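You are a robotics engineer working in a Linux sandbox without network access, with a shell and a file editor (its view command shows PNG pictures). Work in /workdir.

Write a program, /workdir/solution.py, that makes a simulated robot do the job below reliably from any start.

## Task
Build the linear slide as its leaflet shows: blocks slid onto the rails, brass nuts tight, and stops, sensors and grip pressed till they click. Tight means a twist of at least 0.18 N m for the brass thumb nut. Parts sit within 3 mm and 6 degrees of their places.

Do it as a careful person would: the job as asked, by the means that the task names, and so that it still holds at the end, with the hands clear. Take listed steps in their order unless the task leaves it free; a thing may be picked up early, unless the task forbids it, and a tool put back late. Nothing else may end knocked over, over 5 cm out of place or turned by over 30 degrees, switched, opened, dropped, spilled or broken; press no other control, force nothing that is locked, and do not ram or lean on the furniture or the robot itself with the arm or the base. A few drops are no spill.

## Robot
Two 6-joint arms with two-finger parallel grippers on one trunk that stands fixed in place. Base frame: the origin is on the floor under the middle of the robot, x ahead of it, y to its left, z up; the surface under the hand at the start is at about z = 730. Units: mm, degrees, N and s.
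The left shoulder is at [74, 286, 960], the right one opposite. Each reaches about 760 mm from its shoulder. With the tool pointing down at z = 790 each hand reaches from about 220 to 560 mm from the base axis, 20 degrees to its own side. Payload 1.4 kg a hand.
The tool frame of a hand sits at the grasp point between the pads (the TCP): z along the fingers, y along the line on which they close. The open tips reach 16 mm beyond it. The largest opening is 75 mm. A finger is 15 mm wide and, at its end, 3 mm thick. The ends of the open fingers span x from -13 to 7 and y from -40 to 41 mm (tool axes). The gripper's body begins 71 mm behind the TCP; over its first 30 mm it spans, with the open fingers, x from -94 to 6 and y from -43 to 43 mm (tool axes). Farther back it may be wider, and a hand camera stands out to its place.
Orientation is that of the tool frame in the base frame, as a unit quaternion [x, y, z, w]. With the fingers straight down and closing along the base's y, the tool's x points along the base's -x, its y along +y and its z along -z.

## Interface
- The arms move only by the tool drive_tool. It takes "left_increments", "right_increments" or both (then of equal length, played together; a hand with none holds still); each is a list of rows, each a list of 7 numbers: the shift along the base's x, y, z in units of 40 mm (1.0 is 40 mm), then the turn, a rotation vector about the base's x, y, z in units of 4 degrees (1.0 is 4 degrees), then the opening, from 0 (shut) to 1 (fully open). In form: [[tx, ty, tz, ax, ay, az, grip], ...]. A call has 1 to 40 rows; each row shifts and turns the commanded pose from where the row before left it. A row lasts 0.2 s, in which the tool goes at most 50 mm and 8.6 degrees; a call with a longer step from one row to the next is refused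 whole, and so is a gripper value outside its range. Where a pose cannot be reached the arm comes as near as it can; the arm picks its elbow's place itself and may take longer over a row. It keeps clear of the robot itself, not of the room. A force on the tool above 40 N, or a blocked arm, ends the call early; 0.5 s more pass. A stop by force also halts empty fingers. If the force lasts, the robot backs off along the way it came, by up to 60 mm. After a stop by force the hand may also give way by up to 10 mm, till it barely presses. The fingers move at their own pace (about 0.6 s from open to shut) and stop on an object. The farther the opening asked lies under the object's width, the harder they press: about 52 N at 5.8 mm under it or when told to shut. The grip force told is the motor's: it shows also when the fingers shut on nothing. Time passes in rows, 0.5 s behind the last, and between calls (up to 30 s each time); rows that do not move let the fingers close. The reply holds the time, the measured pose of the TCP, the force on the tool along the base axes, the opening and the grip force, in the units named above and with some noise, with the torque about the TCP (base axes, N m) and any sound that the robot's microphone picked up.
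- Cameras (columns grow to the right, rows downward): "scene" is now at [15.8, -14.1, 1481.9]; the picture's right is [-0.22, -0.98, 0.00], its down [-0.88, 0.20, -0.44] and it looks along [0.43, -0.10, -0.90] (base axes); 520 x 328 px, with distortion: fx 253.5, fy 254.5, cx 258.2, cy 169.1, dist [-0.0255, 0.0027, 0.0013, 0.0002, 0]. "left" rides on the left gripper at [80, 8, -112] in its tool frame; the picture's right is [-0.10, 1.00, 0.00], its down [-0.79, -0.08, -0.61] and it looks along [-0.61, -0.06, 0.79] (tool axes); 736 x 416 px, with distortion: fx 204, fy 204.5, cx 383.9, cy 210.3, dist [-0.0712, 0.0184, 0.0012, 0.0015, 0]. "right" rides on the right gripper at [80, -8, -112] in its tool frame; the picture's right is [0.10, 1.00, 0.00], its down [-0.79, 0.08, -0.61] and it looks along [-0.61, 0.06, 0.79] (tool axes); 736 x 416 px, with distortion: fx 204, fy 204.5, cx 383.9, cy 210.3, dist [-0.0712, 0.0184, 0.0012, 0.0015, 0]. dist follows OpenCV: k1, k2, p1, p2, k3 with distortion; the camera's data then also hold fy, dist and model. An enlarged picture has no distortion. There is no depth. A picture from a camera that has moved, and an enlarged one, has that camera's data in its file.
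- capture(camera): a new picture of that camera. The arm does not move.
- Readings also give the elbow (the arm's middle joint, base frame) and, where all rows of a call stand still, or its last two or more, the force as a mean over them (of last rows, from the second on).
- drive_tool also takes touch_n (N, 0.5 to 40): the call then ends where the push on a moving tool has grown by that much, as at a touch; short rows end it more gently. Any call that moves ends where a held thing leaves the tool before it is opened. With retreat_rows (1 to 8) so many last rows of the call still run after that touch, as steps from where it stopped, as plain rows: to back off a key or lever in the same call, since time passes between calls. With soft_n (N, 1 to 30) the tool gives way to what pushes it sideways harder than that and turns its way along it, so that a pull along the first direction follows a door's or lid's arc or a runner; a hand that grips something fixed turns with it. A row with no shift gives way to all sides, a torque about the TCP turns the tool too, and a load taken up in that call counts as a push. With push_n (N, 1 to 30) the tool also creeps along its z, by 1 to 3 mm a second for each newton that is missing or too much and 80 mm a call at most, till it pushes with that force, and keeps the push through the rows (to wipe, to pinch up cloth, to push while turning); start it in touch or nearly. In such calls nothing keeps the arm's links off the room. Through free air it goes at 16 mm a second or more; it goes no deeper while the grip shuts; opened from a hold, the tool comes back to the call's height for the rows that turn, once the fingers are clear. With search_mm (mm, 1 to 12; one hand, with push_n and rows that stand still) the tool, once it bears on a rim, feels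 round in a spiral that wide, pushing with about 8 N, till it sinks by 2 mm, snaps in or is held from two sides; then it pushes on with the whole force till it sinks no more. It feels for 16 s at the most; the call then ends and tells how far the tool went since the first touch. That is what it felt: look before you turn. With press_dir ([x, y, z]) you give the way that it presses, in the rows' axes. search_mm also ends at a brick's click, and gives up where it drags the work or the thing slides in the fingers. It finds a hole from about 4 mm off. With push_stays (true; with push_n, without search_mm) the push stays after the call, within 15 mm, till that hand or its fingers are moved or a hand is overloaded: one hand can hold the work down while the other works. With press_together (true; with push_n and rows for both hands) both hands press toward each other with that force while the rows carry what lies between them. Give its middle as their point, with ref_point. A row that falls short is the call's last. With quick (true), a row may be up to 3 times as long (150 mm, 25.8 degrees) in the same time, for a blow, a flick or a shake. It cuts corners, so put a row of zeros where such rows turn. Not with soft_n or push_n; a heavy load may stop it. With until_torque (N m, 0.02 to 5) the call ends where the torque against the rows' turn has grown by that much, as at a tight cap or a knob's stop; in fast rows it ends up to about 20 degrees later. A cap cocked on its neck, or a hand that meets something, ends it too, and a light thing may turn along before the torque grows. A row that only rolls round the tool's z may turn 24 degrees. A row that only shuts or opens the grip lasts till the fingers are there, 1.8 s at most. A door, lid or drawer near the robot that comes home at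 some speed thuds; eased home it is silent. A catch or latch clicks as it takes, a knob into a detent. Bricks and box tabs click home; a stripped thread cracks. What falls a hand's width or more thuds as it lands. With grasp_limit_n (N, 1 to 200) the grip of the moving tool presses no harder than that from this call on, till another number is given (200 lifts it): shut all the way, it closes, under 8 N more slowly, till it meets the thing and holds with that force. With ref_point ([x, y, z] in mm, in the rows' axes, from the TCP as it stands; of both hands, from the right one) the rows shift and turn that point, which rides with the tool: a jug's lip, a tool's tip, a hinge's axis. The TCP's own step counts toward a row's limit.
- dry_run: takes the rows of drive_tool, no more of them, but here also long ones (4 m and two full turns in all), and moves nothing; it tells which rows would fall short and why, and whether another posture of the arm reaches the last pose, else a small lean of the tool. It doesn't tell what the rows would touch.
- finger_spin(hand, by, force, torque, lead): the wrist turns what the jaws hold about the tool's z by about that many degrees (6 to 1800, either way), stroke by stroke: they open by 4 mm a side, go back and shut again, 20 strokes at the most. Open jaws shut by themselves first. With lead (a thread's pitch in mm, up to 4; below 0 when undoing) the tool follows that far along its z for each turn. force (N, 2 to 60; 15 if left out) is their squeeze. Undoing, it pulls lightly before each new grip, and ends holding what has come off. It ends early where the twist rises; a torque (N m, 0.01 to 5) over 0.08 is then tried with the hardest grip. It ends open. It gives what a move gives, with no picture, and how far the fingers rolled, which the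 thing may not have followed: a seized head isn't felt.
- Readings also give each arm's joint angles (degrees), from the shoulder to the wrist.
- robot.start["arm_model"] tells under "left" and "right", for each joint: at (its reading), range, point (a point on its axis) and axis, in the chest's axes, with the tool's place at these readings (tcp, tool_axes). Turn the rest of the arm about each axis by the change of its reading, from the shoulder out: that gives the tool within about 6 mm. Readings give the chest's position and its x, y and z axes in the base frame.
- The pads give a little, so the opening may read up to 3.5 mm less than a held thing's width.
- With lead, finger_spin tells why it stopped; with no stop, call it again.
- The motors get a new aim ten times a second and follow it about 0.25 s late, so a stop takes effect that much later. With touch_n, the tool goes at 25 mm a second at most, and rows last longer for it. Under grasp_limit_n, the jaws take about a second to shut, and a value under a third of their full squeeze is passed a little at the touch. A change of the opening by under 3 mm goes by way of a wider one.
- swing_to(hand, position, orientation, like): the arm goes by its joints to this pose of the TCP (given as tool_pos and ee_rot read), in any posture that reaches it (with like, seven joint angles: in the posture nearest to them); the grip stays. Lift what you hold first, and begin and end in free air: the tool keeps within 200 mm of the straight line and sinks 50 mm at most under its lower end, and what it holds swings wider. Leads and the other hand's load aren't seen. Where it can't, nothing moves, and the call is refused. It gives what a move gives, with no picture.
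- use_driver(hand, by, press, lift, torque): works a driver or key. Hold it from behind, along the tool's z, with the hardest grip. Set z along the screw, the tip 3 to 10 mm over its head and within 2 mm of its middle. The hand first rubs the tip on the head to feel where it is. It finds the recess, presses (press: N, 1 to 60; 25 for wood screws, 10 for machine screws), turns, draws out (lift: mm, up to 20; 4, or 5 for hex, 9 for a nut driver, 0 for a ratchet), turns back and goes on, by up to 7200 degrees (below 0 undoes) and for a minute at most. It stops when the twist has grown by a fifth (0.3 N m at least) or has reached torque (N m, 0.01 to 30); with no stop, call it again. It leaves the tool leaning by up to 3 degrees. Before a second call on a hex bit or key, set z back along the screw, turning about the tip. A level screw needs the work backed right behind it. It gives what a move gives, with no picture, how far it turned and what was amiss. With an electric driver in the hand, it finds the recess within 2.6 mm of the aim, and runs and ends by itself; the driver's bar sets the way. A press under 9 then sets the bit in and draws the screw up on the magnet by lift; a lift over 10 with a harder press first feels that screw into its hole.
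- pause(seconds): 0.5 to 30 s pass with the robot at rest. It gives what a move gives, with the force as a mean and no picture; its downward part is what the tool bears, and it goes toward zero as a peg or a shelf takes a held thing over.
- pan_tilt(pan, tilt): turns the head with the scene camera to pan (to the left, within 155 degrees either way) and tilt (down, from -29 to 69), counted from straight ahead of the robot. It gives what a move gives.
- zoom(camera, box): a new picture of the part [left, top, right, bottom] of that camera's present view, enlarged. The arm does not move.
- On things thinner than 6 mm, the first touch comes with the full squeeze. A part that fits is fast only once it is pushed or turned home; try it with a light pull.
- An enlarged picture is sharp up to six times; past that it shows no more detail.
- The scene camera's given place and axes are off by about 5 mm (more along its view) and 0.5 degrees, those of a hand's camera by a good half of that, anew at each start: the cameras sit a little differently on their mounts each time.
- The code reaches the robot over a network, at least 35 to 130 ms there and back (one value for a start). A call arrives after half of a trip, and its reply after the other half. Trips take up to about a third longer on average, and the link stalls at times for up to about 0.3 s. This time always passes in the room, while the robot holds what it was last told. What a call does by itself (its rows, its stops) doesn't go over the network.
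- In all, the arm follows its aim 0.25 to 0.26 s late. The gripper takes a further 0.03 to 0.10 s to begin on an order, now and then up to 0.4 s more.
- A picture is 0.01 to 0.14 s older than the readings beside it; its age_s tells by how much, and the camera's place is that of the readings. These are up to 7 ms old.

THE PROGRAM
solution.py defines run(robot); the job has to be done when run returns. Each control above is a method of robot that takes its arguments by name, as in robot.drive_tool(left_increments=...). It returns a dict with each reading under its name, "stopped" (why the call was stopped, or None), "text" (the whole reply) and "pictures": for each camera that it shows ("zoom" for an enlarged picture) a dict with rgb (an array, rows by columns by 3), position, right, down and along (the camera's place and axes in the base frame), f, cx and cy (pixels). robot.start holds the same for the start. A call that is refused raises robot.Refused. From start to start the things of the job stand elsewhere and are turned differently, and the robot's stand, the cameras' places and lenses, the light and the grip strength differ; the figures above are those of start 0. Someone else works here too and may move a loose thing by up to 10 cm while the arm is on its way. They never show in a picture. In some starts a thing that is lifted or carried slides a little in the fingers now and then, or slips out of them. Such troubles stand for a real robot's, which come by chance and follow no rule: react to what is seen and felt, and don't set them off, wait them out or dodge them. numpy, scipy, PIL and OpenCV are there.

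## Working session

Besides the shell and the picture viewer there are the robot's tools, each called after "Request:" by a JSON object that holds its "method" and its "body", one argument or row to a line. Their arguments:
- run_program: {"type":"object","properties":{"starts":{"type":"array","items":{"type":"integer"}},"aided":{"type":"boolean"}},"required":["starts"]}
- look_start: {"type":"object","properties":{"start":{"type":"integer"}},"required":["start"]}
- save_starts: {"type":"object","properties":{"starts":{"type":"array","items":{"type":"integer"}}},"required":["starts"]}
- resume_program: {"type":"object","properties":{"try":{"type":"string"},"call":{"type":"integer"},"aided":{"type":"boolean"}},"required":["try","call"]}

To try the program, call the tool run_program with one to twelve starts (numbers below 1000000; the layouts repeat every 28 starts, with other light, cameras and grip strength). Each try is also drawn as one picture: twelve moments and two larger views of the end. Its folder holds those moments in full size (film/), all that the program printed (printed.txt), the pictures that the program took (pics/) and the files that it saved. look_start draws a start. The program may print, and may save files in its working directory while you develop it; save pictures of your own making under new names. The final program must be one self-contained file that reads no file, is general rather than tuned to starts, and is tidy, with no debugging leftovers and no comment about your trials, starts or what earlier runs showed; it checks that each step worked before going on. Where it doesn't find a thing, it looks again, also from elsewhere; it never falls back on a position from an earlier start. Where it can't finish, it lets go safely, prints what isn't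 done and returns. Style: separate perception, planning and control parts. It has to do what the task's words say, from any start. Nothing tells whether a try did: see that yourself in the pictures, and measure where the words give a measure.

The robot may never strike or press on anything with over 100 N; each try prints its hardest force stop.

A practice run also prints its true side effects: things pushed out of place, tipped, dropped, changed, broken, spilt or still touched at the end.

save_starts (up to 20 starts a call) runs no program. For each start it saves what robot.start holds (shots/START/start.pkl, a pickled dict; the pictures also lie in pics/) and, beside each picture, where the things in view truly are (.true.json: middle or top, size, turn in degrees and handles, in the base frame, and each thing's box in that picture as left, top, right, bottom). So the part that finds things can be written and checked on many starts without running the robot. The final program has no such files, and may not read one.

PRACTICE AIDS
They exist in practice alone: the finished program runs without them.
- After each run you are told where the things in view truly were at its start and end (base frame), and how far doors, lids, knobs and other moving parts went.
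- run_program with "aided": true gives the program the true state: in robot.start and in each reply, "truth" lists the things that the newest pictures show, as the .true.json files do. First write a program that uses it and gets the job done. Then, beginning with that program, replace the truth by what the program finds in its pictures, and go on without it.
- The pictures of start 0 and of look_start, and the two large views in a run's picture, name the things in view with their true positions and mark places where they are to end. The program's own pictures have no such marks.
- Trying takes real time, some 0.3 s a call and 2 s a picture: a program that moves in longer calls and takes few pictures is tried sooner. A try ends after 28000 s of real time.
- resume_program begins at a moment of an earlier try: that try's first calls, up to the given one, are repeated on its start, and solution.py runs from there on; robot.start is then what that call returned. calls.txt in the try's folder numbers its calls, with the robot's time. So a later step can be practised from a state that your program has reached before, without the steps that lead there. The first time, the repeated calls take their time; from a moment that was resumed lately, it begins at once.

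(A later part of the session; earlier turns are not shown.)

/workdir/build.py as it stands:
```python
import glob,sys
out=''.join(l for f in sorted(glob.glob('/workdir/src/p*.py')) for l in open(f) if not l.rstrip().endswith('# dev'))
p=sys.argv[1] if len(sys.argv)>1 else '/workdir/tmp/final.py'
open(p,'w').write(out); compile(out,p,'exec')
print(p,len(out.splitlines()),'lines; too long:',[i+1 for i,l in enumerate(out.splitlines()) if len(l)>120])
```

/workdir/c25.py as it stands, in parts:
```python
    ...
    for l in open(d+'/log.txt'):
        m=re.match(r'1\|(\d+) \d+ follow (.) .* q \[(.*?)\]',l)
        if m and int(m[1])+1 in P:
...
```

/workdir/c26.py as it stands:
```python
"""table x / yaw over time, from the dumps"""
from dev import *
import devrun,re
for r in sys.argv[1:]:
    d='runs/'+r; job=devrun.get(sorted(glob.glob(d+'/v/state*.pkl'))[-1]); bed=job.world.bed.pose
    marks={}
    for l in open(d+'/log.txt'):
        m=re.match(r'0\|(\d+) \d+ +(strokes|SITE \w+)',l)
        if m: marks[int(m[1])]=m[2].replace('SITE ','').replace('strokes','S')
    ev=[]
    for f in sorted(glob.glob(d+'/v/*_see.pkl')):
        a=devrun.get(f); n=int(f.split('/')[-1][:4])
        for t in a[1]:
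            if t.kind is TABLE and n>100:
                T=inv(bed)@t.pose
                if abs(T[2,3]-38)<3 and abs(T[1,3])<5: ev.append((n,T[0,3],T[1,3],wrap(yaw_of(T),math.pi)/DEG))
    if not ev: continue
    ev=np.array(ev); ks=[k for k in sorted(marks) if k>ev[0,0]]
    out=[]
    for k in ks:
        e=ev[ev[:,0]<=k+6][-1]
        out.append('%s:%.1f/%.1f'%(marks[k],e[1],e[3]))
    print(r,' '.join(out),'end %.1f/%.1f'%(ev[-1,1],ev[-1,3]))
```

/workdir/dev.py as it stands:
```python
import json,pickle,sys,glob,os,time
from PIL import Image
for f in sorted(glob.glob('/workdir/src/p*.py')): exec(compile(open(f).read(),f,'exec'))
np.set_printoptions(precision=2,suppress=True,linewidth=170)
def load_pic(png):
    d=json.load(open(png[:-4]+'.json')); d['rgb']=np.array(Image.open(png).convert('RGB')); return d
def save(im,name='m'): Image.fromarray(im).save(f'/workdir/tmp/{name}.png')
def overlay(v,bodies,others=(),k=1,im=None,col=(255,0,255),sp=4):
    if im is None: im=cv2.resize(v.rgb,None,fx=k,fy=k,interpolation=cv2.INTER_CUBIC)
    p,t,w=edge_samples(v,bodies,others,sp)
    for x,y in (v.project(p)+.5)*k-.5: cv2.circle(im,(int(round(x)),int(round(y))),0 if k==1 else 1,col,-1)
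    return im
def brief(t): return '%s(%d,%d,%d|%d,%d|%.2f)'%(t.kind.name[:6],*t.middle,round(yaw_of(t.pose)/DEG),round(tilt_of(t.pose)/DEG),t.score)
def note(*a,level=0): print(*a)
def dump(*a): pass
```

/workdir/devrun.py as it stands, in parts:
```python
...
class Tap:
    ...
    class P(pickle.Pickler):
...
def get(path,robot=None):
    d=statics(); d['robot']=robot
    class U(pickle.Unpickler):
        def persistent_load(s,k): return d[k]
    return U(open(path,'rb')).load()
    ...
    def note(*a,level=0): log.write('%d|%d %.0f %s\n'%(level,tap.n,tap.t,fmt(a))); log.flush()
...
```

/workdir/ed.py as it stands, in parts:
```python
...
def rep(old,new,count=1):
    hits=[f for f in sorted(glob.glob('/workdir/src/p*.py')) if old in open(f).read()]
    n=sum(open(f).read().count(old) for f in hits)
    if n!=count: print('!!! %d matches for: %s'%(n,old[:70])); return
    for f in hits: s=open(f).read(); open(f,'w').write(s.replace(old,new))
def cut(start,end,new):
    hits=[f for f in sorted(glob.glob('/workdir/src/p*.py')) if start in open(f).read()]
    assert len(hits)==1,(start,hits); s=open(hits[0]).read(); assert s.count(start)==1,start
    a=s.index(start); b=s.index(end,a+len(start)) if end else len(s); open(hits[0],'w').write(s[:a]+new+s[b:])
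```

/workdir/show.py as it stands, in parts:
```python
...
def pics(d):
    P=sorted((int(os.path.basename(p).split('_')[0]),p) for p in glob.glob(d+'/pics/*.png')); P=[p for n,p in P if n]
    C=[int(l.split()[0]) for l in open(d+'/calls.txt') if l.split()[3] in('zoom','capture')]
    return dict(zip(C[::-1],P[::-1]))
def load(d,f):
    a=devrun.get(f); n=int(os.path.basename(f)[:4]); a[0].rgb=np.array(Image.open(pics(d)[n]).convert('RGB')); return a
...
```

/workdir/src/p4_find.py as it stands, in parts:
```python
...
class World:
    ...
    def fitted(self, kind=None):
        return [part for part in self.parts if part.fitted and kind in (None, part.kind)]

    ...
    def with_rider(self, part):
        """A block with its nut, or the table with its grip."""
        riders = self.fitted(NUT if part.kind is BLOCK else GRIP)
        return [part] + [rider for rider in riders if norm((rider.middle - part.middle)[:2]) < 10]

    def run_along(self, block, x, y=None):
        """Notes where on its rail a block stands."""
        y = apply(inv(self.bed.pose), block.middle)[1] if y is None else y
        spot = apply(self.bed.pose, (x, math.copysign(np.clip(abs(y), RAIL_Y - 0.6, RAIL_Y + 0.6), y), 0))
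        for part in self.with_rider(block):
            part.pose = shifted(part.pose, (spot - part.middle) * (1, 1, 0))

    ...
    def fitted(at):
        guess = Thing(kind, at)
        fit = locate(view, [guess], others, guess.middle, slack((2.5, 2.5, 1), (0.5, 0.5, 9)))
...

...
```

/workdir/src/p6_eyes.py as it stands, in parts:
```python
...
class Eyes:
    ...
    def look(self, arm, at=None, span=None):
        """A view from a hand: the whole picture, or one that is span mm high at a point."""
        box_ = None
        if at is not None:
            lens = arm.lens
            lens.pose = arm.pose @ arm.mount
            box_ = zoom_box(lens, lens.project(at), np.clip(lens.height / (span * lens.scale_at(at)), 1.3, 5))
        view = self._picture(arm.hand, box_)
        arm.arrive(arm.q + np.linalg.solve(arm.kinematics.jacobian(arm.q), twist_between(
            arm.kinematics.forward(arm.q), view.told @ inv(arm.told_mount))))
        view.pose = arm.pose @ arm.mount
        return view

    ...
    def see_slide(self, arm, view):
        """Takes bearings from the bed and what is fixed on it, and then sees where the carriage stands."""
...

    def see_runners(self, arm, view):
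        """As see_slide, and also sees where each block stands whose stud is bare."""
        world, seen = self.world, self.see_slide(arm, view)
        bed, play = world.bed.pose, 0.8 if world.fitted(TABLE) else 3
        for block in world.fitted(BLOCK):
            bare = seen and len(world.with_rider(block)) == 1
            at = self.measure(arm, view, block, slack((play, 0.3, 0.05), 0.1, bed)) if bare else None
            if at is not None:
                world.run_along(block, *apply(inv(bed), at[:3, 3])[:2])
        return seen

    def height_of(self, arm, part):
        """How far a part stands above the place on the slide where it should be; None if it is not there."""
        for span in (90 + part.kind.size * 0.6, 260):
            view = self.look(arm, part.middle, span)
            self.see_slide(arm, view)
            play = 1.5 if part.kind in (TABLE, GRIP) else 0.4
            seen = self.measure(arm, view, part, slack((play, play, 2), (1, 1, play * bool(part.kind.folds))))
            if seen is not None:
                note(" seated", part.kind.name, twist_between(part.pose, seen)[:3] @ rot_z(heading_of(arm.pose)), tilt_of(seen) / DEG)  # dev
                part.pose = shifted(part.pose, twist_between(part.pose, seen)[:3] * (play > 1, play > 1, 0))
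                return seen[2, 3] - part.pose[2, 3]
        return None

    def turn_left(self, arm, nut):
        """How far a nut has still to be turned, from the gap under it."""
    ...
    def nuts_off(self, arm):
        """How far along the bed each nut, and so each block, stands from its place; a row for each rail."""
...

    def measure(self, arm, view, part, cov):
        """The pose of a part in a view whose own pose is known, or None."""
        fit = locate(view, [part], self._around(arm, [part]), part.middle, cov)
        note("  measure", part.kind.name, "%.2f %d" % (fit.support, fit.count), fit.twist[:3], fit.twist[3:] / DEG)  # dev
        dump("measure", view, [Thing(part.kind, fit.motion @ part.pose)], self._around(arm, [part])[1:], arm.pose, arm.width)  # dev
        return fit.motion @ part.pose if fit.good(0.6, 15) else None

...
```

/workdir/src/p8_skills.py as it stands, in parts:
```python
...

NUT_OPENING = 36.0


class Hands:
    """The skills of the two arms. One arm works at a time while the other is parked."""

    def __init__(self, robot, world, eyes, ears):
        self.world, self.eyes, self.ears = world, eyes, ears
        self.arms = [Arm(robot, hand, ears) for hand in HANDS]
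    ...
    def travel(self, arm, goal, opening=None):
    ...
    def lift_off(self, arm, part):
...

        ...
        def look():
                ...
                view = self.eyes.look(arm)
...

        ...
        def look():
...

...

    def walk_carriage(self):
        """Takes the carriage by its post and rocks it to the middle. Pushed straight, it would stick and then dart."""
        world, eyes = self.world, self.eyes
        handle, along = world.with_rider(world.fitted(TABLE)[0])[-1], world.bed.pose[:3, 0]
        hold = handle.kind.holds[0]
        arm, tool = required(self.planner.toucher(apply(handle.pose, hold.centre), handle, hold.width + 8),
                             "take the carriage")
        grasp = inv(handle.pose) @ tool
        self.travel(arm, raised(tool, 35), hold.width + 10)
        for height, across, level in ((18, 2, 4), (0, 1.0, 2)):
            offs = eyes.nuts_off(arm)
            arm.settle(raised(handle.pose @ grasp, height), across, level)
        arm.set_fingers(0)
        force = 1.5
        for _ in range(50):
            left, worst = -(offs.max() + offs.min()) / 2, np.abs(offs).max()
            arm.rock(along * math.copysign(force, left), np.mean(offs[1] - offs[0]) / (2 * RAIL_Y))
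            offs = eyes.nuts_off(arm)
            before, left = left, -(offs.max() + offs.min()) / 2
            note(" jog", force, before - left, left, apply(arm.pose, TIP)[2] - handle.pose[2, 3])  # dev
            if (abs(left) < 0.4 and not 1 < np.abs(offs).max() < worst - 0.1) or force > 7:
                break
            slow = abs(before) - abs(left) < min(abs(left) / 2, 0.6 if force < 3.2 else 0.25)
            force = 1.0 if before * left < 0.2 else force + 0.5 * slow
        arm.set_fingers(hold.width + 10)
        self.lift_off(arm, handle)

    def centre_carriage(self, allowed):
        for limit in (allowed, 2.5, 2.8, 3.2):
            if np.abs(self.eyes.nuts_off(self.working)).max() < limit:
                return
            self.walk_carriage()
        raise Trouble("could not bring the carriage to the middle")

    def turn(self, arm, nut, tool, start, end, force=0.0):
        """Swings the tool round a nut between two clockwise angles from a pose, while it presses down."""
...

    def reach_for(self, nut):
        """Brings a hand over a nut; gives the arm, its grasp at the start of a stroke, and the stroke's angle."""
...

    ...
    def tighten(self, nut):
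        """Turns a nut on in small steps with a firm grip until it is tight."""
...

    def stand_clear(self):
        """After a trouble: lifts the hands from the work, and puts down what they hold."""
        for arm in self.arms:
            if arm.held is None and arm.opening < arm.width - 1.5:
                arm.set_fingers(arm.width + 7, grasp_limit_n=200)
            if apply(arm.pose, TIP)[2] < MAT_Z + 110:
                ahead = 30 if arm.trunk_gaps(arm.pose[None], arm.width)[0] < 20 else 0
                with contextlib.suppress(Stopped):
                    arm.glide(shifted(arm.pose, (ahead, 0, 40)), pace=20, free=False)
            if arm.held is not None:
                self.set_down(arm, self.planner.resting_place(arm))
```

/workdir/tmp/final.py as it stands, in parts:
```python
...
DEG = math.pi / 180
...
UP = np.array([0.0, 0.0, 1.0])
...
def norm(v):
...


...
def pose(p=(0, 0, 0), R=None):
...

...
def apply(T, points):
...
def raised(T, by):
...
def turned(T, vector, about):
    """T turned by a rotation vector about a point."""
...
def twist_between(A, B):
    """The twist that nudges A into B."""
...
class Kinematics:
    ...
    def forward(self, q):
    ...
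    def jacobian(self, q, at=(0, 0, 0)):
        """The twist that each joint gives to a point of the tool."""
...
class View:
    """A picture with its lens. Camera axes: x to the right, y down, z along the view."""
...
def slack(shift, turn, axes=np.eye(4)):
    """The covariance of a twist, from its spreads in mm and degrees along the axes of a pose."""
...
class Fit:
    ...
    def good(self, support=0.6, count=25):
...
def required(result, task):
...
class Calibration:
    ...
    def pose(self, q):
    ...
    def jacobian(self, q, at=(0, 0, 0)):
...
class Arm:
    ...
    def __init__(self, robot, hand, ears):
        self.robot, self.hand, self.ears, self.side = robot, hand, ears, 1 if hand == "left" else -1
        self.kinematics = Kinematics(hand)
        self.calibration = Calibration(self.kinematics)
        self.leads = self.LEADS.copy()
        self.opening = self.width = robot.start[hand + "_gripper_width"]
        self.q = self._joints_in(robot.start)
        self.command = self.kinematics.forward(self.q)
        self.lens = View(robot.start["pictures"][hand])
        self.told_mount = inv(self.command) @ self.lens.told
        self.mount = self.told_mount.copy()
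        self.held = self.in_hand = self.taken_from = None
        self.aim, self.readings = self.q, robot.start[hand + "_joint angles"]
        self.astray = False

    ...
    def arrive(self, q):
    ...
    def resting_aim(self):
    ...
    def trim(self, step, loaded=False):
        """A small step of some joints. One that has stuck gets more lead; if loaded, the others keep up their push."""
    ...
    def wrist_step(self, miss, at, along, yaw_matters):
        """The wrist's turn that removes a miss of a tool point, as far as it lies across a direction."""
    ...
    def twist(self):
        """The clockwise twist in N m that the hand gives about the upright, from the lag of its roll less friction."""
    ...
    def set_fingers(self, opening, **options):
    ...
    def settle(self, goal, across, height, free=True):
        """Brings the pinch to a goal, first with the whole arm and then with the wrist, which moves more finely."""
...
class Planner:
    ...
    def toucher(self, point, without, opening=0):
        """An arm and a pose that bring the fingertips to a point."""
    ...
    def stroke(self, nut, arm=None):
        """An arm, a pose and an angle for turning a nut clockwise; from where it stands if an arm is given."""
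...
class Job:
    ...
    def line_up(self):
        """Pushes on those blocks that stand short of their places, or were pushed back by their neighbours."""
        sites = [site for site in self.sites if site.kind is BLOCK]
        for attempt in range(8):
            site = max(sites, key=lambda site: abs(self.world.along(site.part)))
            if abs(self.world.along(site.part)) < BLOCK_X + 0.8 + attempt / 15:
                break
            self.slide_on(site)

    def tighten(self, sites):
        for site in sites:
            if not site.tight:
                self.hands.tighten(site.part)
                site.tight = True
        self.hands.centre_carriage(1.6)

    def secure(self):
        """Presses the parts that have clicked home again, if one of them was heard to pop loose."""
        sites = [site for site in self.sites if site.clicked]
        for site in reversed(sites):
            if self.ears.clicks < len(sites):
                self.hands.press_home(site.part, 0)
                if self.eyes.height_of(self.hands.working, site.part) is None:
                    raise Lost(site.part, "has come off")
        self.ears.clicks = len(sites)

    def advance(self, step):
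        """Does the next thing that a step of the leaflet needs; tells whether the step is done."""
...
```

```bash
cd /workdir; ./L 031_start22 0 9000 'SITE|TROUBLE' | sed -n 1,22p; cat > c27.py <<'E'
"""block measurements over time"""
from dev import *
import devrun,re
r=sys.argv[1]; d='runs/'+r; job=devrun.get(sorted(glob.glob(d+'/v/state*.pkl'))[-1]); bed=job.world.bed.pose
for l in open(d+'/log.txt'):
    m=re.match(r'0\|(\d+) \d+ +measure block (\S+) (\d+) \[(.*?)\]',l)
    if m:
        t=np.array(m[4].split(),float)@bed[:3,:3]
        if abs(t[0])>1.5 and float(m[2])>=0.6 and (float(m[2])<0.85 or int(m[3])<80): print(m[1],m[2],m[3],'%.1f'%t[0],end=' | ')
print()
E
for r in $(ls runs | grep -E '^031_'); do echo $r $(./L $r 0 9000 'SITE (stop|table|nut)' | awk '$4!=p{printf "%s@%s ",$4,$1; p=$4}'); OMP_NUM_THREADS=1 python c27.py $r; done
```

```text
25 31 SITE rail [0. 36. 14.]
52 66 SITE rail [0. -36. 14.]
74 91 SITE block [-28.2 36. 16.]
130 160 SITE block [28.2 36. 16.]
190 248 SITE block [-28.2 -36. 16.]
258 336 SITE block [28.2 -36. 16.]
319 421 SITE stop [-86. 36. 6.]
352 462 SITE stop [86. 36. 6.]
380 497 SITE stop [-86. -36. 6.]
444 576 SITE stop [86. -36. 6.]
507 648 SITE table [0. 0. 38.]
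612 768 TROUBLE the table does not go in
634 786 SITE table [0. 0. 38.]
734 902 TROUBLE the table does not go in
743 915 SITE table [0. 0. 38.]
848 1029 TROUBLE the table does not go in
857 1042 SITE table [0. 0. 38.]
900 1091 SITE nut [-28.2 36. 51.6]
1007 1364 SITE nut [28.2 36. 51.6]
1019 1382 TROUBLE the nut slipped out of the fingers
1022 1383 SITE nut [28.2 36. 51.6]
1121 1630 SITE nut [-28.2 -36. 51.6]
031_start12 stop@353 table@497 nut@527
161 0.84 93 1.8 | 202 0.83 84 1.6 | 
031_start13 stop@880 table@996 nut@1021

031_start15 stop@397 table@548 nut@594

031_start16 stop@331 table@441 nut@468
455 0.97 17 1.8 | 457 0.96 18 -1.7 | 
031_start18 stop@392 table@543 nut@577
728 0.95 76 -1.5 | 1011 0.79 96 1.6 | 1015 0.80 79 1.6 | 
031_start20 stop@438 table@571 nut@609

031_start21 stop@368 table@573 nut@604

031_start22 stop@319 table@507 nut@900
314 0.99 37 -15.8 | 599 0.74 21 1.6 | 604 0.90 8 -1.6 | 611 0.82 23 -1.7 | 891 0.97 73 17.4 | 
031_start23 stop@324 table@513 nut@552
291 0.83 81 1.7 | 
031_start24
222 0.75 92 1.8 | 268 0.99 52 -5.4 | 270 0.97 58 -1.9 | 
031_start25

031_start26 stop@586 table@742 nut@768
310 1.00 56 1.8 | 
```

```bash
cd /workdir; grep -n "def run_along" -B2 -A14 src/p*.py; grep -n "def toucher" -A22 src/p7_plan.py; grep -n "def stroke(" -A22 src/p7_plan.py; grep -n "class Fit" -A22 src/p3_view.py; cat sol_dev.py; cat ed.py
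```

```text
src/p4_find.py-77-        return [part] + [rider for rider in riders if norm((rider.middle - part.middle)[:2]) < 10]
src/p4_find.py-78-
src/p4_find.py:79:    def run_along(self, block, x, y=None):
src/p4_find.py-80-        """Notes where on its rail a block stands."""
src/p4_find.py-81-        y = apply(inv(self.bed.pose), block.middle)[1] if y is None else y
src/p4_find.py-82-        spot = apply(self.bed.pose, (x, math.copysign(np.clip(abs(y), RAIL_Y - 0.6, RAIL_Y + 0.6), y), 0))
src/p4_find.py-83-        for part in self.with_rider(block):
src/p4_find.py-84-            part.pose = shifted(part.pose, (spot - part.middle) * (1, 1, 0))
src/p4_find.py-85-
src/p4_find.py-86-    def missing(self, kind):
src/p4_find.py-87-        return kind.count - sum(thing.kind is kind for thing in self.things())
src/p4_find.py-88-
src/p4_find.py-89-    def on_mat(self, point):
src/p4_find.py-90-        """How far a point lies within the mat's outline."""
src/p4_find.py-91-        return cv2.pointPolygonTest(self.outline, (float(point[0]), float(point[1])), True)
src/p4_find.py-92-
src/p4_find.py-93-    def ground(self, point):
239:    def toucher(self, point, without, opening=0):
240-        """An arm and a pose that bring the fingertips to a point."""
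241-        tools = np.array([pose(point, tool_rotation(heading, lean)) @ pose(-TIP)
242-                          for heading in HEADINGS for lean in LEANS[30:48]])
243-        return self.best_pose(tools, opening, self.world.things(without))
244-
245-    def stroke(self, nut, arm=None):
246-        """An arm, a pose and an angle for turning a nut clockwise; from where it stands if an arm is given."""
247-        hold, options = NUT.holds[0], []
248-        centre, things = apply(nut.pose, hold.centre), self.world.things(nut)
249-        tools = [pose(centre, tool_rotation(0, lean)) @ pose(-PINCH) for lean in LEANS[37:48]]
250-        for turner, tool in itertools.product(self.arms, tools) if arm is None else [(arm, arm.pose)]:
251-            around = np.array([turned(tool, UP * spin, centre) for spin in HEADINGS + math.pi])
252-            costs = self.cost(turner, around, hold.width + 8, things)
253-            costs = stroke_costs(costs, 0) if arm is None else stroke_costs(np.r_[0, costs[1:]], 0)[:, :1]
254-            steps, first = np.unravel_index(costs.argmin(), costs.shape)
255-            options.append((costs.min(), turner, around[first], (steps + 1) * 15 * DEG))
256-        cost, *best = min(options, key=lambda option: option[0])
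257-        return best if np.isfinite(cost) else None
258-
259-    def route(self, arm, goal, opening):
260-        """A joint path that goes up, over everything and down to a goal."""
261-        world, calibration = self.world, arm.calibration
245:    def stroke(self, nut, arm=None):
246-        """An arm, a pose and an angle for turning a nut clockwise; from where it stands if an arm is given."""
247-        hold, options = NUT.holds[0], []
248-        centre, things = apply(nut.pose, hold.centre), self.world.things(nut)
249-        tools = [pose(centre, tool_rotation(0, lean)) @ pose(-PINCH) for lean in LEANS[37:48]]
250-        for turner, tool in itertools.product(self.arms, tools) if arm is None else [(arm, arm.pose)]:
251-            around = np.array([turned(tool, UP * spin, centre) for spin in HEADINGS + math.pi])
252-            costs = self.cost(turner, around, hold.width + 8, things)
253-            costs = stroke_costs(costs, 0) if arm is None else stroke_costs(np.r_[0, costs[1:]], 0)[:, :1]
254-            steps, first = np.unravel_index(costs.argmin(), costs.shape)
255-            options.append((costs.min(), turner, around[first], (steps + 1) * 15 * DEG))
256-        cost, *best = min(options, key=lambda option: option[0])
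257-        return best if np.isfinite(cost) else None
258-
259-    def route(self, arm, goal, opening):
260-        """A joint path that goes up, over everything and down to a goal."""
261-        world, calibration = self.world, arm.calibration
262-        opening = max(opening, arm.width)
263-        balls = gripper_balls(round(opening))
264-        if arm.held is not None:
265-            load = arm.held.kind.balls
266-            balls = np.vstack([balls, np.c_[apply(arm.in_hand, load[:, :3]), load[:, 3]]])
267-
157:class Fit:
158-    """A twist about a point that lays edges on a picture, with the share of them that it shows and their number."""
159-
160-    def __init__(self, about, twist, cov, weights=np.zeros(0), found=np.zeros(0)):
161-        self.twist, self.cov, self.motion, self.found = twist, cov, motion_about(about, twist), found
162-        self.count = float(weights.sum())
163-        self.support = float(weights @ found) / max(self.count, 1)
164-
165-    def good(self, support=0.6, count=25):
166-        return self.support >= support and self.count >= count
167-
168-
169-def align(view, samples, about, cov, twist, reaches):
170-    """Refines a twist, searching so many pixels to each side of the edges in each round."""
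171-    home, home_tangents, weights = samples
172-    prior, first = np.linalg.inv(cov), twist
173-    for reach in reaches:
174-        pull = prior @ (twist - first * (reach > 2))
175-        motion = motion_about(about, twist)
176-        points = apply(motion, home)
177-        pixels, normals = image_edges(view, points, home_tangents @ motion[:3, :3].T)
178-        J = np.einsum("ni,nij->nj", normals, pixel_rates(view, points, about + twist[:3]))
179-        offsets, quality = match_edges(view, pixels, normals, reach)
import sys; sys.path.insert(0,'/workdir')
import dev,devrun,os
def again(p,r):
    job=devrun.get(p,r)
    for a,b in zip(job.steps,dev.leaflet()):
        for s,t in zip(a.sites,b.sites): s.place,s.depth=t.place,t.depth
    if os.path.exists('/workdir/tmp/hook.py'):
        g={}; exec(open('/workdir/tmp/hook.py').read(),g); return g['hook'](job)
    job.run()
def run(robot):
    f='/workdir/tmp/resume.txt'
    if os.path.exists('/workdir/tmp/fast'):
        dev.Hands.run_down=dev.Hands.tighten=lambda s,nut:None
    if robot.start['time']>0 and os.path.exists(f):
        p=open(f).read().strip(); devrun.go(robot,lambda r:again(p,r),int(p[-8:-4]))
    else: devrun.go(robot,dev.run)
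import glob
def rep(old,new,count=1):
    hits=[f for f in sorted(glob.glob('/workdir/src/p*.py')) if old in open(f).read()]
    n=sum(open(f).read().count(old) for f in hits)
    if n!=count: print('!!! %d matches for: %s'%(n,old[:70])); return
    for f in hits: s=open(f).read(); open(f,'w').write(s.replace(old,new))
def cut(start,end,new):
    hits=[f for f in sorted(glob.glob('/workdir/src/p*.py')) if start in open(f).read()]
    assert len(hits)==1,(start,hits); s=open(hits[0]).read(); assert s.count(start)==1,start
    a=s.index(start); b=s.index(end,a+len(start)) if end else len(s); open(hits[0],'w').write(s[:a]+new+s[b:])
```

```bash
cd /workdir; cat > c25b.py <<'E'
from dev import *
import devrun,show,re
for r in sys.argv[1:]:
    d='runs/'+r; job=devrun.get(sorted(glob.glob(d+'/v/state*.pkl'))[0]); P=show.pics(d); R={'l':[],'r':[]}
    for l in open(d+'/log.txt'):
        m=re.match(r'1\|(\d+) \d+ follow (.) .* q \[(.*?)\]',l)
        if m and int(m[1])+1 in P:
            q=np.array(m[3].split(),float)*DEG; arm=job.hands.arms['lr'.index(m[2])]; j=json.load(open(P[int(m[1])+1][:-4]+'.json')); j['rgb']=np.zeros((2,2,3)); v=View(j)
            T=arm.kinematics.forward(q); t=twist_between(T@arm.told_mount,v.told)
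            if norm(t[:3])<30: R[m[2]].append((T,t))
    for k in 'lr':
        if len(R[k])<10: continue
        A=np.vstack([np.hstack([np.eye(3),T[:3,:3]]) for T,t in R[k]])
        for name,sl,u in (('pos',slice(0,3),1),('rot',slice(3,6),DEG)):
            b=np.concatenate([t[sl] for T,t in R[k]])/u; x=np.linalg.lstsq(A,b,rcond=None)[0]; e=(b-A@x).reshape(-1,3)
            print(r,k,name,len(R[k]),x,'raw',np.sqrt((b**2).mean()).round(2),'res',np.percentile(np.linalg.norm(e,axis=1),[50,90,99,100]))
E
OMP_NUM_THREADS=1 python c25b.py 031_start16 031_start18 031_start22; cat runs/031_start16/pics/$(ls runs/031_start16/pics | grep json | sed -n 40p)
```

```text
031_start16 l pos 60 [ 0.59 -0.08  0.22  0.58 -0.01  0.29] raw 0.36 res [0.22 0.35 0.47 0.47]
031_start16 l rot 60 [ 0.09  0.03 -0.01  0.09 -0.05 -0.01] raw 0.06 res [0.04 0.07 0.13 0.14]
031_start16 r pos 83 [-0.04 -1.27  0.6  -0.13  1.52  0.49] raw 1.04 res [0.24 0.4  0.59 0.71]
031_start16 r rot 83 [ 0.09  0.02 -0.04  0.07  0.01 -0.02] raw 0.07 res [0.05 0.09 0.13 0.14]
031_start18 l pos 81 [ 0.57  0.17  0.08  0.43 -0.27 -0.13] raw 0.29 res [0.21 0.41 0.54 0.55]
031_start18 l rot 81 [-0.03  0.    0.01  0.    0.02  0.02] raw 0.03 res [0.05 0.07 0.09 0.11]
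031_start18 r pos 45 [ 0.57 -1.15  0.54  0.31  1.27  0.7 ] raw 0.6 res [0.2  0.35 0.52 0.53]
031_start18 r rot 45 [-0.02  0.   -0.01 -0.02  0.01  0.02] raw 0.03 res [0.04 0.07 0.08 0.09]
031_start22 l pos 151 [-0.4  -0.48  0.19 -0.36  0.72  0.23] raw 0.44 res [0.22 0.37 0.66 0.95]
031_start22 l rot 151 [-0.11  0.01  0.08 -0.08 -0.03  0.09] raw 0.07 res [0.05 0.08 0.14 0.2 ]
031_start22 r pos 25 [-1.18  0.76  0.6  -1.1  -0.69  0.64] raw 0.77 res [0.2  0.29 0.4  0.41]
031_start22 r rot 25 [-0.11  0.01  0.04 -0.09 -0.01  0.04] raw 0.06 res [0.03 0.07 0.07 0.08]
{"position": [229.3, -211.8, 885.9], "right": [-0.9772, 0.2074, -0.046], "down": [0.1028, 0.6513, 0.7518], "along": [0.1859, 0.73, -0.6577], "f": 822.6, "cx": 357.9, "cy": 424.9, "age_s": 0.125}
```

```bash
cd /workdir; cp -r src old/src_031; grep -n "told_mount\|\.told" src/*.py; cat > tmp/e.py <<'E'
from ed import *
rep('''        arm.arrive(arm.q + np.linalg.solve(arm.kinematics.jacobian(arm.q), twist_between(
            arm.kinematics.forward(arm.q), view.told @ inv(arm.told_mount))))
''','')
rep('''        self.told_mount = inv(self.command) @ self.lens.told
        self.mount = self.told_mount.copy()
''','''        self.mount = inv(self.command) @ self.lens.told
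''')
cut('''    def see_runners(self''','''    def height_of(''','''    def see_runners(self, arm, view):
        """As see_slide, and also sees where each block stands whose stud is bare."""
        world, seen = self.world, self.see_slide(arm, view)
        bed, play = world.bed.pose, 0.8 if world.fitted(TABLE) else 3
        for block in world.fitted(BLOCK):
            bare = seen and len(world.with_rider(block)) == 1
            at = self.measure(arm, view, block, slack((play, 0.3, 0.05), 0.1, bed), 4) if bare else None
            if at is not None:
                world.run_along(block, *apply(inv(bed), at[:3, 3])[:2])
        return seen

''')
rep('''    def measure(self, arm, view, part, cov):
        """The pose of a part in a view whose own pose is known, or None."""
''','''    def measure(self, arm, view, part, cov, likely=math.inf):
        """The pose of a part in a view whose own pose is known, or None. An unlikely shift needs more edges."""
''')
rep('''if fit.good(0.6, 15) else None''','''if fit.good(0.6, 15 if norm(fit.twist[:3]) < likely else 50) else None''')

cut('''    def walk_carriage(self):''','''        force = 1.5
''','''    def inspect_blocks(self):
        """Sees where all the blocks stand, from where the hand hides none of them."""
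        middle = self.world.bed.middle
        arm, tool = required(self.planner.toucher(middle + 120 * UP, None, FULL_OPENING), "look over the blocks")
        self.travel(arm, tool, FULL_OPENING)
        for span in (220, 170):
            self.eyes.see_runners(arm, self.eyes.look(arm, middle + 30 * UP, span))
        note(" blocks", [round(self.world.along(b), 1) for b in self.world.fitted(BLOCK)])  # dev

    @contextlib.contextmanager
    def holding_carriage(self):
        """Holds the carriage by its post or its grip; gives the arm that does."""
        handle = self.world.with_rider(self.world.fitted(TABLE)[0])[-1]
        hold = handle.kind.holds[0]
        arm, tool = required(self.planner.toucher(apply(handle.pose, hold.centre), handle, hold.width + 8),
                             "take the carriage")
        grasp = inv(handle.pose) @ tool
        self.travel(arm, raised(tool, 35), hold.width + 10)
        for height, across, level in ((18, 2, 4), (0, 1.0, 2)):
            self.eyes.nuts_off(arm)
            arm.settle(raised(handle.pose @ grasp, height), across, level)
        arm.set_fingers(0)
        yield arm
        arm.set_fingers(hold.width + 10)
        self.lift_off(arm, handle)

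    def square_carriage(self):
        """Twists the table, if need be, until the blocks on one rail stand abreast of those on the other."""
        if abs(skew_of(self.eyes.nuts_off(self.working))) < 1.1 * DEG:
            return
        with self.holding_carriage() as arm:
            for _ in range(14):
                skew = skew_of(self.eyes.nuts_off(arm))
                note(" skew", skew / DEG, (arm.aim - arm.resting_aim()) / DEG)  # dev
                if abs(skew) < 0.4 * DEG:
                    break
                miss = np.r_[0, 0, 0, np.clip(skew, -0.7 * DEG, 0.7 * DEG) * UP]
                arm.trim(arm.wrist_step(miss, PINCH, UP, True), loaded=True)

    def walk_carriage(self, arm):
        """Rocks the held carriage to the middle. Pushed straight, it would stick and then dart."""
        eyes, along = self.eyes, self.world.bed.pose[:3, 0]
        offs = eyes.nuts_off(arm)
''')
rep('''np.mean(offs[1] - offs[0]) / (2 * RAIL_Y))''','''skew_of(offs))''')
rep(''', apply(arm.pose, TIP)[2] - handle.pose[2, 3])  # dev''',''', 0)  # dev''')
rep('''            force = 1.0 if before * left < 0.2 else force + 0.5 * slow
        arm.set_fingers(hold.width + 10)
        self.lift_off(arm, handle)
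''','''            force = 1.0 if before * left < 0.2 else force + 0.5 * slow
''')
rep('''            self.walk_carriage()
''','''            with self.holding_carriage() as arm:
                self.walk_carriage(arm)
''')
rep('''NUT_OPENING = 36.0

''','''NUT_OPENING = 36.0


def skew_of(offs):
    """The turn about the upright that squares a carriage whose blocks stand so far off their places."""
    return np.mean(offs[1] - offs[0]) / (2 * RAIL_Y)

''')
rep('''    def stand_clear(self):''','''    def slacken(self, nut):
        """Undoes a nut by a third of a turn."""
        arm, grasp, sweep = self.reach_for(nut)
        count = math.ceil(119 * DEG / sweep)
        angle = 120 * DEG / count
        for _ in range(count):
            arm.settle(nut.pose @ grasp, 2.5, 2.5)
            self.turn(arm, nut, nut.pose @ grasp, 0, angle)
            self.eyes.turn_left(arm, nut)
            arm.settle(turned(nut.pose @ grasp, -UP * angle, nut.middle), 1.2, 1.8)
            arm.set_fingers(0, grasp_limit_n=200)
            self.turn(arm, nut, nut.pose @ grasp, angle, 0)
            arm.set_fingers(NUT_OPENING)
        self.lift_off(arm, nut)

    def stand_clear(self):''')
cut('''    def tighten(self, sites):''','''    def secure(''','''    def tighten(self, sites):
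        """Tightens the nuts with the carriage square. If it is clamped askew, they are slackened for another go."""
        hands = self.hands
        for goes_left in (2, 1, 0):
            for site in sites:
                if sum(other.tight for other in sites) < 2:
                    hands.square_carriage()
                if not site.tight:
                    hands.tighten(site.part)
                    site.tight = True
            if not goes_left or np.ptp(self.eyes.nuts_off(hands.working)) < 3.4:
                break
            for site in sites:
                site.tight = False
                hands.slacken(site.part)
        hands.centre_carriage(1.6)

''')
rep('''        sites = [site for site in self.sites if site.kind is BLOCK]
        for attempt in range(8):''','''        sites = [site for site in self.sites if site.kind is BLOCK]
        self.hands.inspect_blocks()
        for attempt in range(8):''')
E
PYTHONPATH=. python tmp/e.py; sed -n '/def slacken/,/def stand_clear/p' src/p8_skills.py; ls runs/031_start18/v/state*; ls runs/031_start22/v/state* | tr '\n' ' '; ls runs/031_start24/v/state* | tr '\n' ' '
```

```text
src/p3_view.py:18:        self.told = pose(picture["position"], u @ vt)
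src/p3_view.py:19:        self.pose = self.told.copy()
src/p4_find.py:136:        warp = lens @ tile.told[:3, :3].T @ wide.told[:3, :3] @ to_rays
src/p4_find.py:143:    right, down, along, position = wide.told[:3].T
src/p5_arm.py:118:        self.told_mount = inv(self.command) @ self.lens.told
src/p5_arm.py:119:        self.mount = self.told_mount.copy()
src/p6_eyes.py:91:            arm.kinematics.forward(arm.q), view.told @ inv(arm.told_mount))))
    def slacken(self, nut):
        """Undoes a nut by a third of a turn."""
        arm, grasp, sweep = self.reach_for(nut)
        count = math.ceil(119 * DEG / sweep)
        angle = 120 * DEG / count
        for _ in range(count):
            arm.settle(nut.pose @ grasp, 2.5, 2.5)
            self.turn(arm, nut, nut.pose @ grasp, 0, angle)
            self.eyes.turn_left(arm, nut)
            arm.settle(turned(nut.pose @ grasp, -UP * angle, nut.middle), 1.2, 1.8)
            arm.set_fingers(0, grasp_limit_n=200)
            self.turn(arm, nut, nut.pose @ grasp, angle, 0)
            arm.set_fingers(NUT_OPENING)
        self.lift_off(arm, nut)

    def stand_clear(self):
runs/031_start18/v/state0020.pkl
runs/031_start18/v/state0064.pkl
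runs/031_start18/v/state0094.pkl
runs/031_start18/v/state0112.pkl
runs/031_start18/v/state0173.pkl
runs/031_start18/v/state0242.pkl
runs/031_start18/v/state0317.pkl
runs/031_start18/v/state0324.pkl
runs/031_start18/v/state0392.pkl
runs/031_start18/v/state0423.pkl
runs/031_start18/v/state0455.pkl
runs/031_start18/v/state0496.pkl
runs/031_start18/v/state0518.pkl
runs/031_start18/v/state0543.pkl
runs/031_start18/v/state0577.pkl
runs/031_start18/v/state0709.pkl
runs/031_start18/v/state0882.pkl
runs/031_start18/v/state0994.pkl
runs/031_start18/v/state1153.pkl
runs/031_start18/v/state1281.pkl
runs/031_start18/v/state1312.pkl
runs/031_start18/v/state1313.pkl
runs/031_start18/v/state1343.pkl
runs/031_start18/v/state1370.pkl
runs/031_start18/v/state1399.pkl
runs/031_start22/v/state0025.pkl runs/031_start22/v/state0052.pkl runs/031_start22/v/state0074.pkl runs/031_start22/v/state0130.pkl runs/031_start22/v/state0190.pkl runs/031_start22/v/state0258.pkl runs/031_start22/v/state0319.pkl runs/031_start22/v/state0352.pkl runs/031_start22/v/state0380.pkl runs/031_start22/v/state0444.pkl runs/031_start22/v/state0507.pkl runs/031_start22/v/state0634.pkl runs/031_start22/v/state0743.pkl runs/031_start22/v/state0857.pkl runs/031_start22/v/state0900.pkl runs/031_start22/v/state1007.pkl runs/031_start22/v/state1022.pkl runs/031_start22/v/state1121.pkl runs/031_start22/v/state1211.pkl runs/031_start22/v/state1349.pkl runs/031_start22/v/state1460.pkl runs/031_start22/v/state1488.pkl runs/031_start22/v/state1489.pkl runs/031_start22/v/state1515.pkl runs/031_start22/v/state1539.pkl runs/031_start22/v/state1565.pkl runs/031_start24/v/state0025.pkl runs/031_start24/v/state0058.pkl runs/031_start24/v/state0075.pkl runs/031_start24/v/state0099.pkl runs/031_start24/v/state0139.pkl runs/031_start24/v/state0190.pkl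 runs/031_start24/v/state0224.pkl runs/031_start24/v/state0273.pkl runs/031_start24/v/state0344.pkl runs/031_start24/v/state0404.pkl runs/031_start24/v/state0454.pkl runs/031_start24/v/state0505.pkl runs/031_start24/v/state0556.pkl runs/031_start24/v/state0607.pkl runs/031_start24/v/state0658.pkl runs/031_start24/v/state0709.pkl runs/031_start24/v/state0760.pkl runs/031_start24/v/state0811.pkl runs/031_start24/v/state0862.pkl runs/031_start24/v/state0913.pkl runs/031_start24/v/state0964.pkl 
```

```bash
cd /workdir; cat > tmp/e.py <<'E'
from ed import *
cut('''    def slacken(self''','''    def stand_clear(''','''    def slacken(self, nut):
        """Undoes a nut by one stroke."""
        arm, grasp, sweep = self.reach_for(nut)
        angle = min(sweep, 100 * DEG)
        self.turn(arm, nut, raised(nut.pose @ grasp, 22), 0, angle)
        self.eyes.turn_left(arm, nut)
        arm.settle(turned(nut.pose @ grasp, -UP * angle, nut.middle), 1.2, 1.8)
        arm.set_fingers(0, grasp_limit_n=200)
        self.turn(arm, nut, nut.pose @ grasp, angle, 0)
        arm.set_fingers(NUT_OPENING)
        self.lift_off(arm, nut)

''')
E
PYTHONPATH=. python tmp/e.py; python build.py; echo /workdir/runs/031_start18/v/state1153.pkl > tmp/resume.txt; cmp solution.py sol_dev.py
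```

```text
/workdir/tmp/final.py 2801 lines; too long: [354, 497, 1091, 1556, 2656]
```

Request:
{"method": "resume_program", "body": {
  "try": "031_start18",
  "call": 1153
}}

```text
start 18: the program ran to its end; ended at 2520 s after 472 calls; force stops 0; side effects: none; picture: runs/033_start18/film.png
truly, at the start (base frame, mm): slide bed middle [505.0, 28.0, 742.0], turned -90.0 degrees; slide rail middle [374.0, -41.0, 737.0], turned 85.0 degrees; slide rail middle [281.0, 73.0, 737.0], turned -93.0 degrees; runner block middle [565.0, -260.0, 751.0], turned -83.0 degrees; runner block middle [577.0, -368.0, 751.0], turned 29.0 degrees; runner block middle [508.0, -212.0, 751.0], turned -91.0 degrees; runner block middle [500.0, -320.0, 751.0], turned 1.0 degrees; slide table middle [557.0, 285.0, 748.0], turned 128.0 degrees; white scale bar middle [385.0, 282.0, 737.0], turned -117.0 degrees; brass thumb nut middle [625.0, -173.0, 737.0], turned 179.0 degrees; red end stop middle [363.0, 94.0, 749.0], turned -95.0 degrees; brass thumb nut middle [356.0, -227.0, 737.0], turned -144.0 degrees; red end stop middle [306.0, -222.0, 749.0], turned -74.0 degrees; brass thumb nut middle [339.0, -335.0, 737.0], turned 171.0 degrees; red end stop middle [279.0, -104.0, 749.0], turned -137.0 degrees; brass thumb nut middle [329.0, -276.0, 737.0], turned -175.0 degrees
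truly, at the end (base frame, mm): slide bed middle [505.0, 28.0, 742.0], turned -90.0 degrees; slide rail middle [541.0, 28.0, 751.0], turned 90.0 degrees; slide rail middle [469.0, 28.0, 751.0], turned -90.0 degrees; runner block middle [470.0, 0.0, 767.0], turned 91.0 degrees; runner block middle [542.0, 2.0, 767.0], turned 90.0 degrees; runner block middle [469.0, 56.0, 767.0], turned -90.0 degrees; runner block middle [542.0, 58.0, 767.0], turned 89.0 degrees; slide table middle [506.0, 29.0, 786.0], turned 90.0 degrees; white scale bar middle [433.0, 28.0, 751.0], turned -90.0 degrees; brass thumb nut middle [542.0, 2.0, 783.0], turned -161.0 degrees; red end stop middle [541.0, -58.0, 755.0], turned -109.0 degrees; brass thumb nut middle [542.0, 58.0, 783.0], turned -100.0 degrees; red end stop middle [469.0, 114.0, 755.0], turned -75.0 degrees; brass thumb nut middle [469.0, 56.0, 783.0], turned -98.0 degrees; red end stop middle [541.0, 114.0, 755.0], turned -92.0 degrees; brass thumb nut middle [470.0, 0.0, 783.0], turned -132.0 degrees
The slide is built.
calls 1625 sim 2520 real 772
```

```bash
cd /workdir; ./L 033_start18 0 9000 'skew|square|strokes|TROUBLE|jog|SITE|gap' | cut -c1-100 | head -120;  OMP_NUM_THREADS=1 python c26.py 033_start18
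```

```text
1154 0 square [3.03 5.75 0.6 -0.4] 2.5 3.11
1157 1934 square [3.55 4.96 -0.4 -0.1] 2.4 3.10
1162 1939 square [3.49 4.94 -0.3 0.0] 2.4 3.08
1169 1947 square [3.35 4.78 -0.4 0.3] 2.3 3.03
1169 1947 skew -3.24 [-0.05 0.0 0.0 -0.0 -0.2 0.0]
1171 1948 square [3.3 4.77 -0.32 0.4] 2.3 2.98
1171 1948 skew -3.18 [-0.03 0.0 -0.0 -0.0 -0.8 -1.3]
1173 1950 square [3.21 4.68 -0.3 0.3] 2.3 2.90
1173 1950 skew -3.13 [-0.1 0.01 -0. -0.0 -0.9 -1.8]
1175 1951 square [2.98 4.4 -0.37 0.4] 2.1 2.63
1175 1951 skew -2.92 [-0.06 0.0 -0.0 -0.0 -1.0 -1.8]
1177 1953 square [2.84 4.26 -0.3 0.4] 2.1 2.50
1177 1953 skew -2.79 [-0.03 0.0 -0.0 -0.0 -1.1 -1.9]
1179 1954 square [2.75 4.17 -0.3 0.4] 2.0 2.40
1179 1954 skew -2.70 [-0.08 0.0 -0.0 -0.0 -1.0 -1.6]
1181 1955 square [2.7 4.07 -0.32 0.4] 2.0 2.32
1181 1955 skew -2.66 [-0.06 0.0 -0.0 -0. -1.0 -1.4]
1183 1957 square [2.69 4.05 -0.3 0.4] 2.0 2.32
1183 1957 skew -2.62 [-0.05 0.0 -0.0 0.0 -1. -1.2]
1185 1958 square [2.63 4.02 -0.3 0.5] 1.9 2.28
1185 1958 skew -2.57 [-0.04 0.0 -0.0 0.0 -1.0 -1.4]
1187 1960 square [2.63 3.99 -0.2 0.4] 1.9 2.24
1187 1960 skew -2.59 [-0.01 0.0 -0.0 0.0 -1. -1.4]
1189 1961 square [2.65 3.99 -0.2 0.3] 1.9 2.27
1189 1961 skew -2.59 [-0.04 0.0 -0.0 0.0 -1. -1.4]
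1191 1963 square [2.66 3.93 -0.2 0.4] 1.9 2.25
1191 1963 skew -2.53 [0. 0.08 -0.1 0.0 -1.0 -1.7]
1193 1964 square [2.6 3.9 -0.19 0.36] 1.9 2.20
1193 1964 skew -2.52 [0.05 0.0 -0.1 0.1 -1. -1.6]
1195 1965 square [2.62 3.92 -0.1 0.4] 1.9 2.16
1195 1965 skew -2.50 [-0.01 0.0 -0.1 0.2 -0.8 -1.3]
1198 1970 strokes left 35.00 30.00 120.00
1201 1974 gap 0.04
1214 1992 square [2.55 3.13 0.3 0.7] 1.3 1.59
1217 1995 square [2.34 3.41 -0.1 0.1] 1.5 1.66
1220 1998 square [2.31 3.39 -0.0 0.3] 1.5 1.69
1225 2004 square [2.27 3.35 -0.1 0.3] 1.5 1.71
1225 2004 skew -2.16 [-0.05 0. -0.0 -0.0 -0. 0.0]
1227 2005 square [2.18 3.29 -0.1 0.3] 1.5 1.64
1227 2005 skew -2.09 [-0.01 0.0 -0.0 -0.0 -0.9 -1.3]
1229 2006 square [2.15 3.2 -0.19 0.4] 1.5 1.63
1229 2006 skew -2.04 [-0.04 0. -0.0 0.0 -0.9 -1.9]
1231 2008 square [2.21 3.23 -0.1 0.4] 1.5 1.63
1231 2008 skew -2.05 [-0.1 0.01 -0.0 0.0 -0.9 -1.9]
1233 2009 square [2.16 3.23 -0.1 0.4] 1.5 1.64
1233 2009 skew -2.04 [-0.11 0. -0.0 0.0 -0.9 -1.9]
1235 2010 square [2.18 3.24 -0.2 0.4] 1.5 1.62
1235 2010 skew -2.05 [-0.03 0.0 -0.0 0.0 -0.9 -1.8]
1237 2012 square [2.18 3.18 -0.1 0.4] 1.5 1.62
1237 2012 skew -2.02 [-0.08 0.0 -0.0 0.1 -0.8 -1.8]
1239 2013 square [2.13 3.1 -0.22 0.4] 1.4 1.57
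1239 2013 skew -2.00 [-0.05 0.0 -0.1 0.1 -0.8 -1.7]
1241 2014 square [2.08 3.17 -0.1 0.4] 1.5 1.58
1241 2014 skew -1.99 [-0.04 0.0 -0.1 0.1 -0.7 -1.6]
1243 2016 square [2.13 3.16 -0.1 0.4] 1.5 1.59
1243 2016 skew -1.99 [-0.02 0.0 -0.1 0.1 -0.8 -1.5]
1245 2017 square [2.2 3.22 -0.16 0.4] 1.5 1.60
1245 2017 skew -2.04 [-0.08 0.0 -0.0 0.1 -0.8 -1.7]
1247 2019 square [2.13 3.12 -0.1 0.3] 1.4 1.57
1247 2019 skew -2.00 [-0.01 0.0 -0.1 0.1 -0.8 -1.6]
1249 2020 square [2.2 3.18 -0.12 0.4] 1.5 1.58
1249 2020 skew -2.01 [0.04 0.0 -0.1 0.1 -0.9 -2.0]
1251 2021 square [2.16 3.11 -0.0 0.3] 1.5 1.55
1251 2021 skew -1.97 [-0.03 0.0 -0.1 0.2 -0.7 -1.6]
1254 2026 strokes left 35.00 15.00 90.00
1257 2030 gap 0.18
1269 2048 gap -0.00
1279 2063 strokes left 10.00 60.00 180.00
1282 2069 gap 0.14
1302 2099 strokes left 20.00 30.00 135.00
1305 2105 gap -0.26
1312 2114 square [2.02 3.42 0.4 -0.3] 1.4 1.64
1312 2114 strokes left 30.00 30.00 120.00
1316 2121 gap -0.14
1322 2132 strokes left 35.00 15.00 90.00
1326 2138 gap -0.19
1333 2150 strokes left 10.00 60.00 180.00
1337 2158 gap -1.21
1342 2168 strokes left 20.00 30.00 135.00
1346 2175 gap 0.73
1355 2188 square [1.01 3.79 -1.9 -1.8] 0.5 3.21
1358 2192 square [2.48 3.06 -1.4 -1.4] 0.4 3.20
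1360 2194 square [2.47 2.94 -1.4 -1.3] 0.4 3.16
1364 2198 square [2.54 2.67 -1.5 -1.5] 0.3 3.15
1364 2198 skew -3.28 [-0.08 0.0 0.0 -0. 0.0 -0.0]
1366 2199 square [2.41 2.52 -1.4 -1.2] 0.3 2.87
1366 2199 skew -3.04 [-0.06 0.0 -0.0 0.0 -0.8 -1.0]
1368 2201 square [2.44 2.35 -1.4 -0.9] 0.5 2.17
1368 2201 skew -2.83 [-0.06 0.0 -0.0 0.0 -0.8 -1.1]
1370 2202 square [2.39 2.12 -1.3 -0.7] 0.5 1.87
1370 2202 skew -2.65 [-0.08 0.0 -0.0 0.0 -0.9 -1.4]
1372 2204 square [2.38 1.83 -1.3 -0.7] 0.4 1.67
1372 2204 skew -2.53 [-0.03 0.0 -0.0 0.0 -1.1 -1.8]
1374 2205 square [2.36 1.47 -1.3 -0.7] 0.2 1.32
1374 2205 skew -2.38 [-0.09 0.0 -0.0 0.0 -1.1 -1.8]
1376 2206 square [2.37 1.18 -1.3 -0.7] 0.0 1.11
1376 2206 skew -2.25 [-0.06 0.0 -0.0 0.0 -1.1 -1.9]
1378 2208 square [2.34 1.16 -1.3 -0.7] 0.0 1.09
1378 2208 skew -2.24 [-0.08 0.0 -0.0 0.1 -1.1 -1.9]
1380 2209 square [2.33 1.13 -1.2 -0.8] 0.0 1.03
1380 2209 skew -2.20 [0.02 0.0 -0.0 0.1 -1.1 -2.0]
1382 2210 square [2.35 1.12 -1.2 -0.7] 0.0 1.01
1382 2210 skew -2.18 [-0.03 0.0 -0.0 0.1 -1.1 -1.9]
1384 2212 square [2.35 1.13 -1.2 -0.6] 0.0 1.02
1384 2212 skew -2.15 [-0.11 0.0 -0.0 0.1 -1.0 -1.8]
1386 2213 square [2.35 1.06 -1.2 -0.6] 0.0 1.00
1386 2213 skew -2.11 [-0.08 0.0 -0.1 0.2 -1. -1.7]
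1388 2215 square [2.35 1.07 -1.1 -0.7] 0.0 0.97
1388 2215 skew -2.13 [-0.12 0.0 -0.1 0.2 -0.8 -1.5]
1390 2216 square [2.38 1.03 -1.1 -0.7] 0.0 0.95
1390 2216 skew -2.10 [-0.05 0.0 -0.1 0.2 -0.9 -1.9]
1393 2220 strokes left 30.00 30.00 120.00
1396 2225 gap -0.20
1412 2247 square [1.42 -0.72 -1.1 -0.3] -1.1 -0.21
1412 2247 strokes left 35.00 15.00 90.00
1415 2252 gap -0.04
1430 2274 gap -0.16
1440 2288 strokes left 10.00 60.00 180.00
1443 2292 gap -0.78
1461 2319 strokes left 20.00 30.00 135.00
033_start18 S:2.2/2.4 S:1.7/1.7 S:2.1/1.5 S:1.3/1.7 S:0.5/1.5 S:0.5/2.5 S:0.7/2.5 S:0.8/2.6 S:0.3/1.2 S:-0.4/-0.1 S:0.7/-0.4 S:-0.2/-0.2 grip:-0.5/-0.3 blue:-0.5/-0.3 yellow:-0.6/-0.4 scale:-0.6/-0.2 end -0.9/0.3
```

```bash
cd /workdir; cat > tmp/hook.py <<'E'
from dev import *
import dev
def hook(job):
    h,w,e=job.hands,job.world,job.eyes
    along=w.bed.pose[:3,0]
    sites=[s for s in job.sites if s.kind is NUT]
    for site,targets in ((sites[2],(0,3,0)),(sites[1],(0,-3,0))):
        nut=site.part; rail=int(site.place[1]>0)
        arm,grasp,sweep=h.reach_for(nut)
        e.turn_left(arm,nut)
        arm.settle(nut.pose@grasp,1.2,1.8)
        arm.set_fingers(0,grasp_limit_n=15)
        for target in targets:
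            dev.note('TARGET',target)
            for i in range(16):
                offs=e.nuts_off(arm); left=target-offs[rail].mean()
                dev.note(' steer',left,(arm.aim-arm.resting_aim())/DEG,apply(arm.pose,PINCH)@along)
                if abs(left)<0.4: break
                arm.trim(arm.wrist_step(np.r_[along*np.clip(left,-1.5,1.5),0,0,0],PINCH,UP,False),loaded=True)
            arm.play([arm.resting_aim()]*2)
        arm.set_fingers(NUT_OPENING,grasp_limit_n=200)
        h.lift_off(arm,nut)
        e.nuts_off(arm)
E
```

```text
(no output)
```

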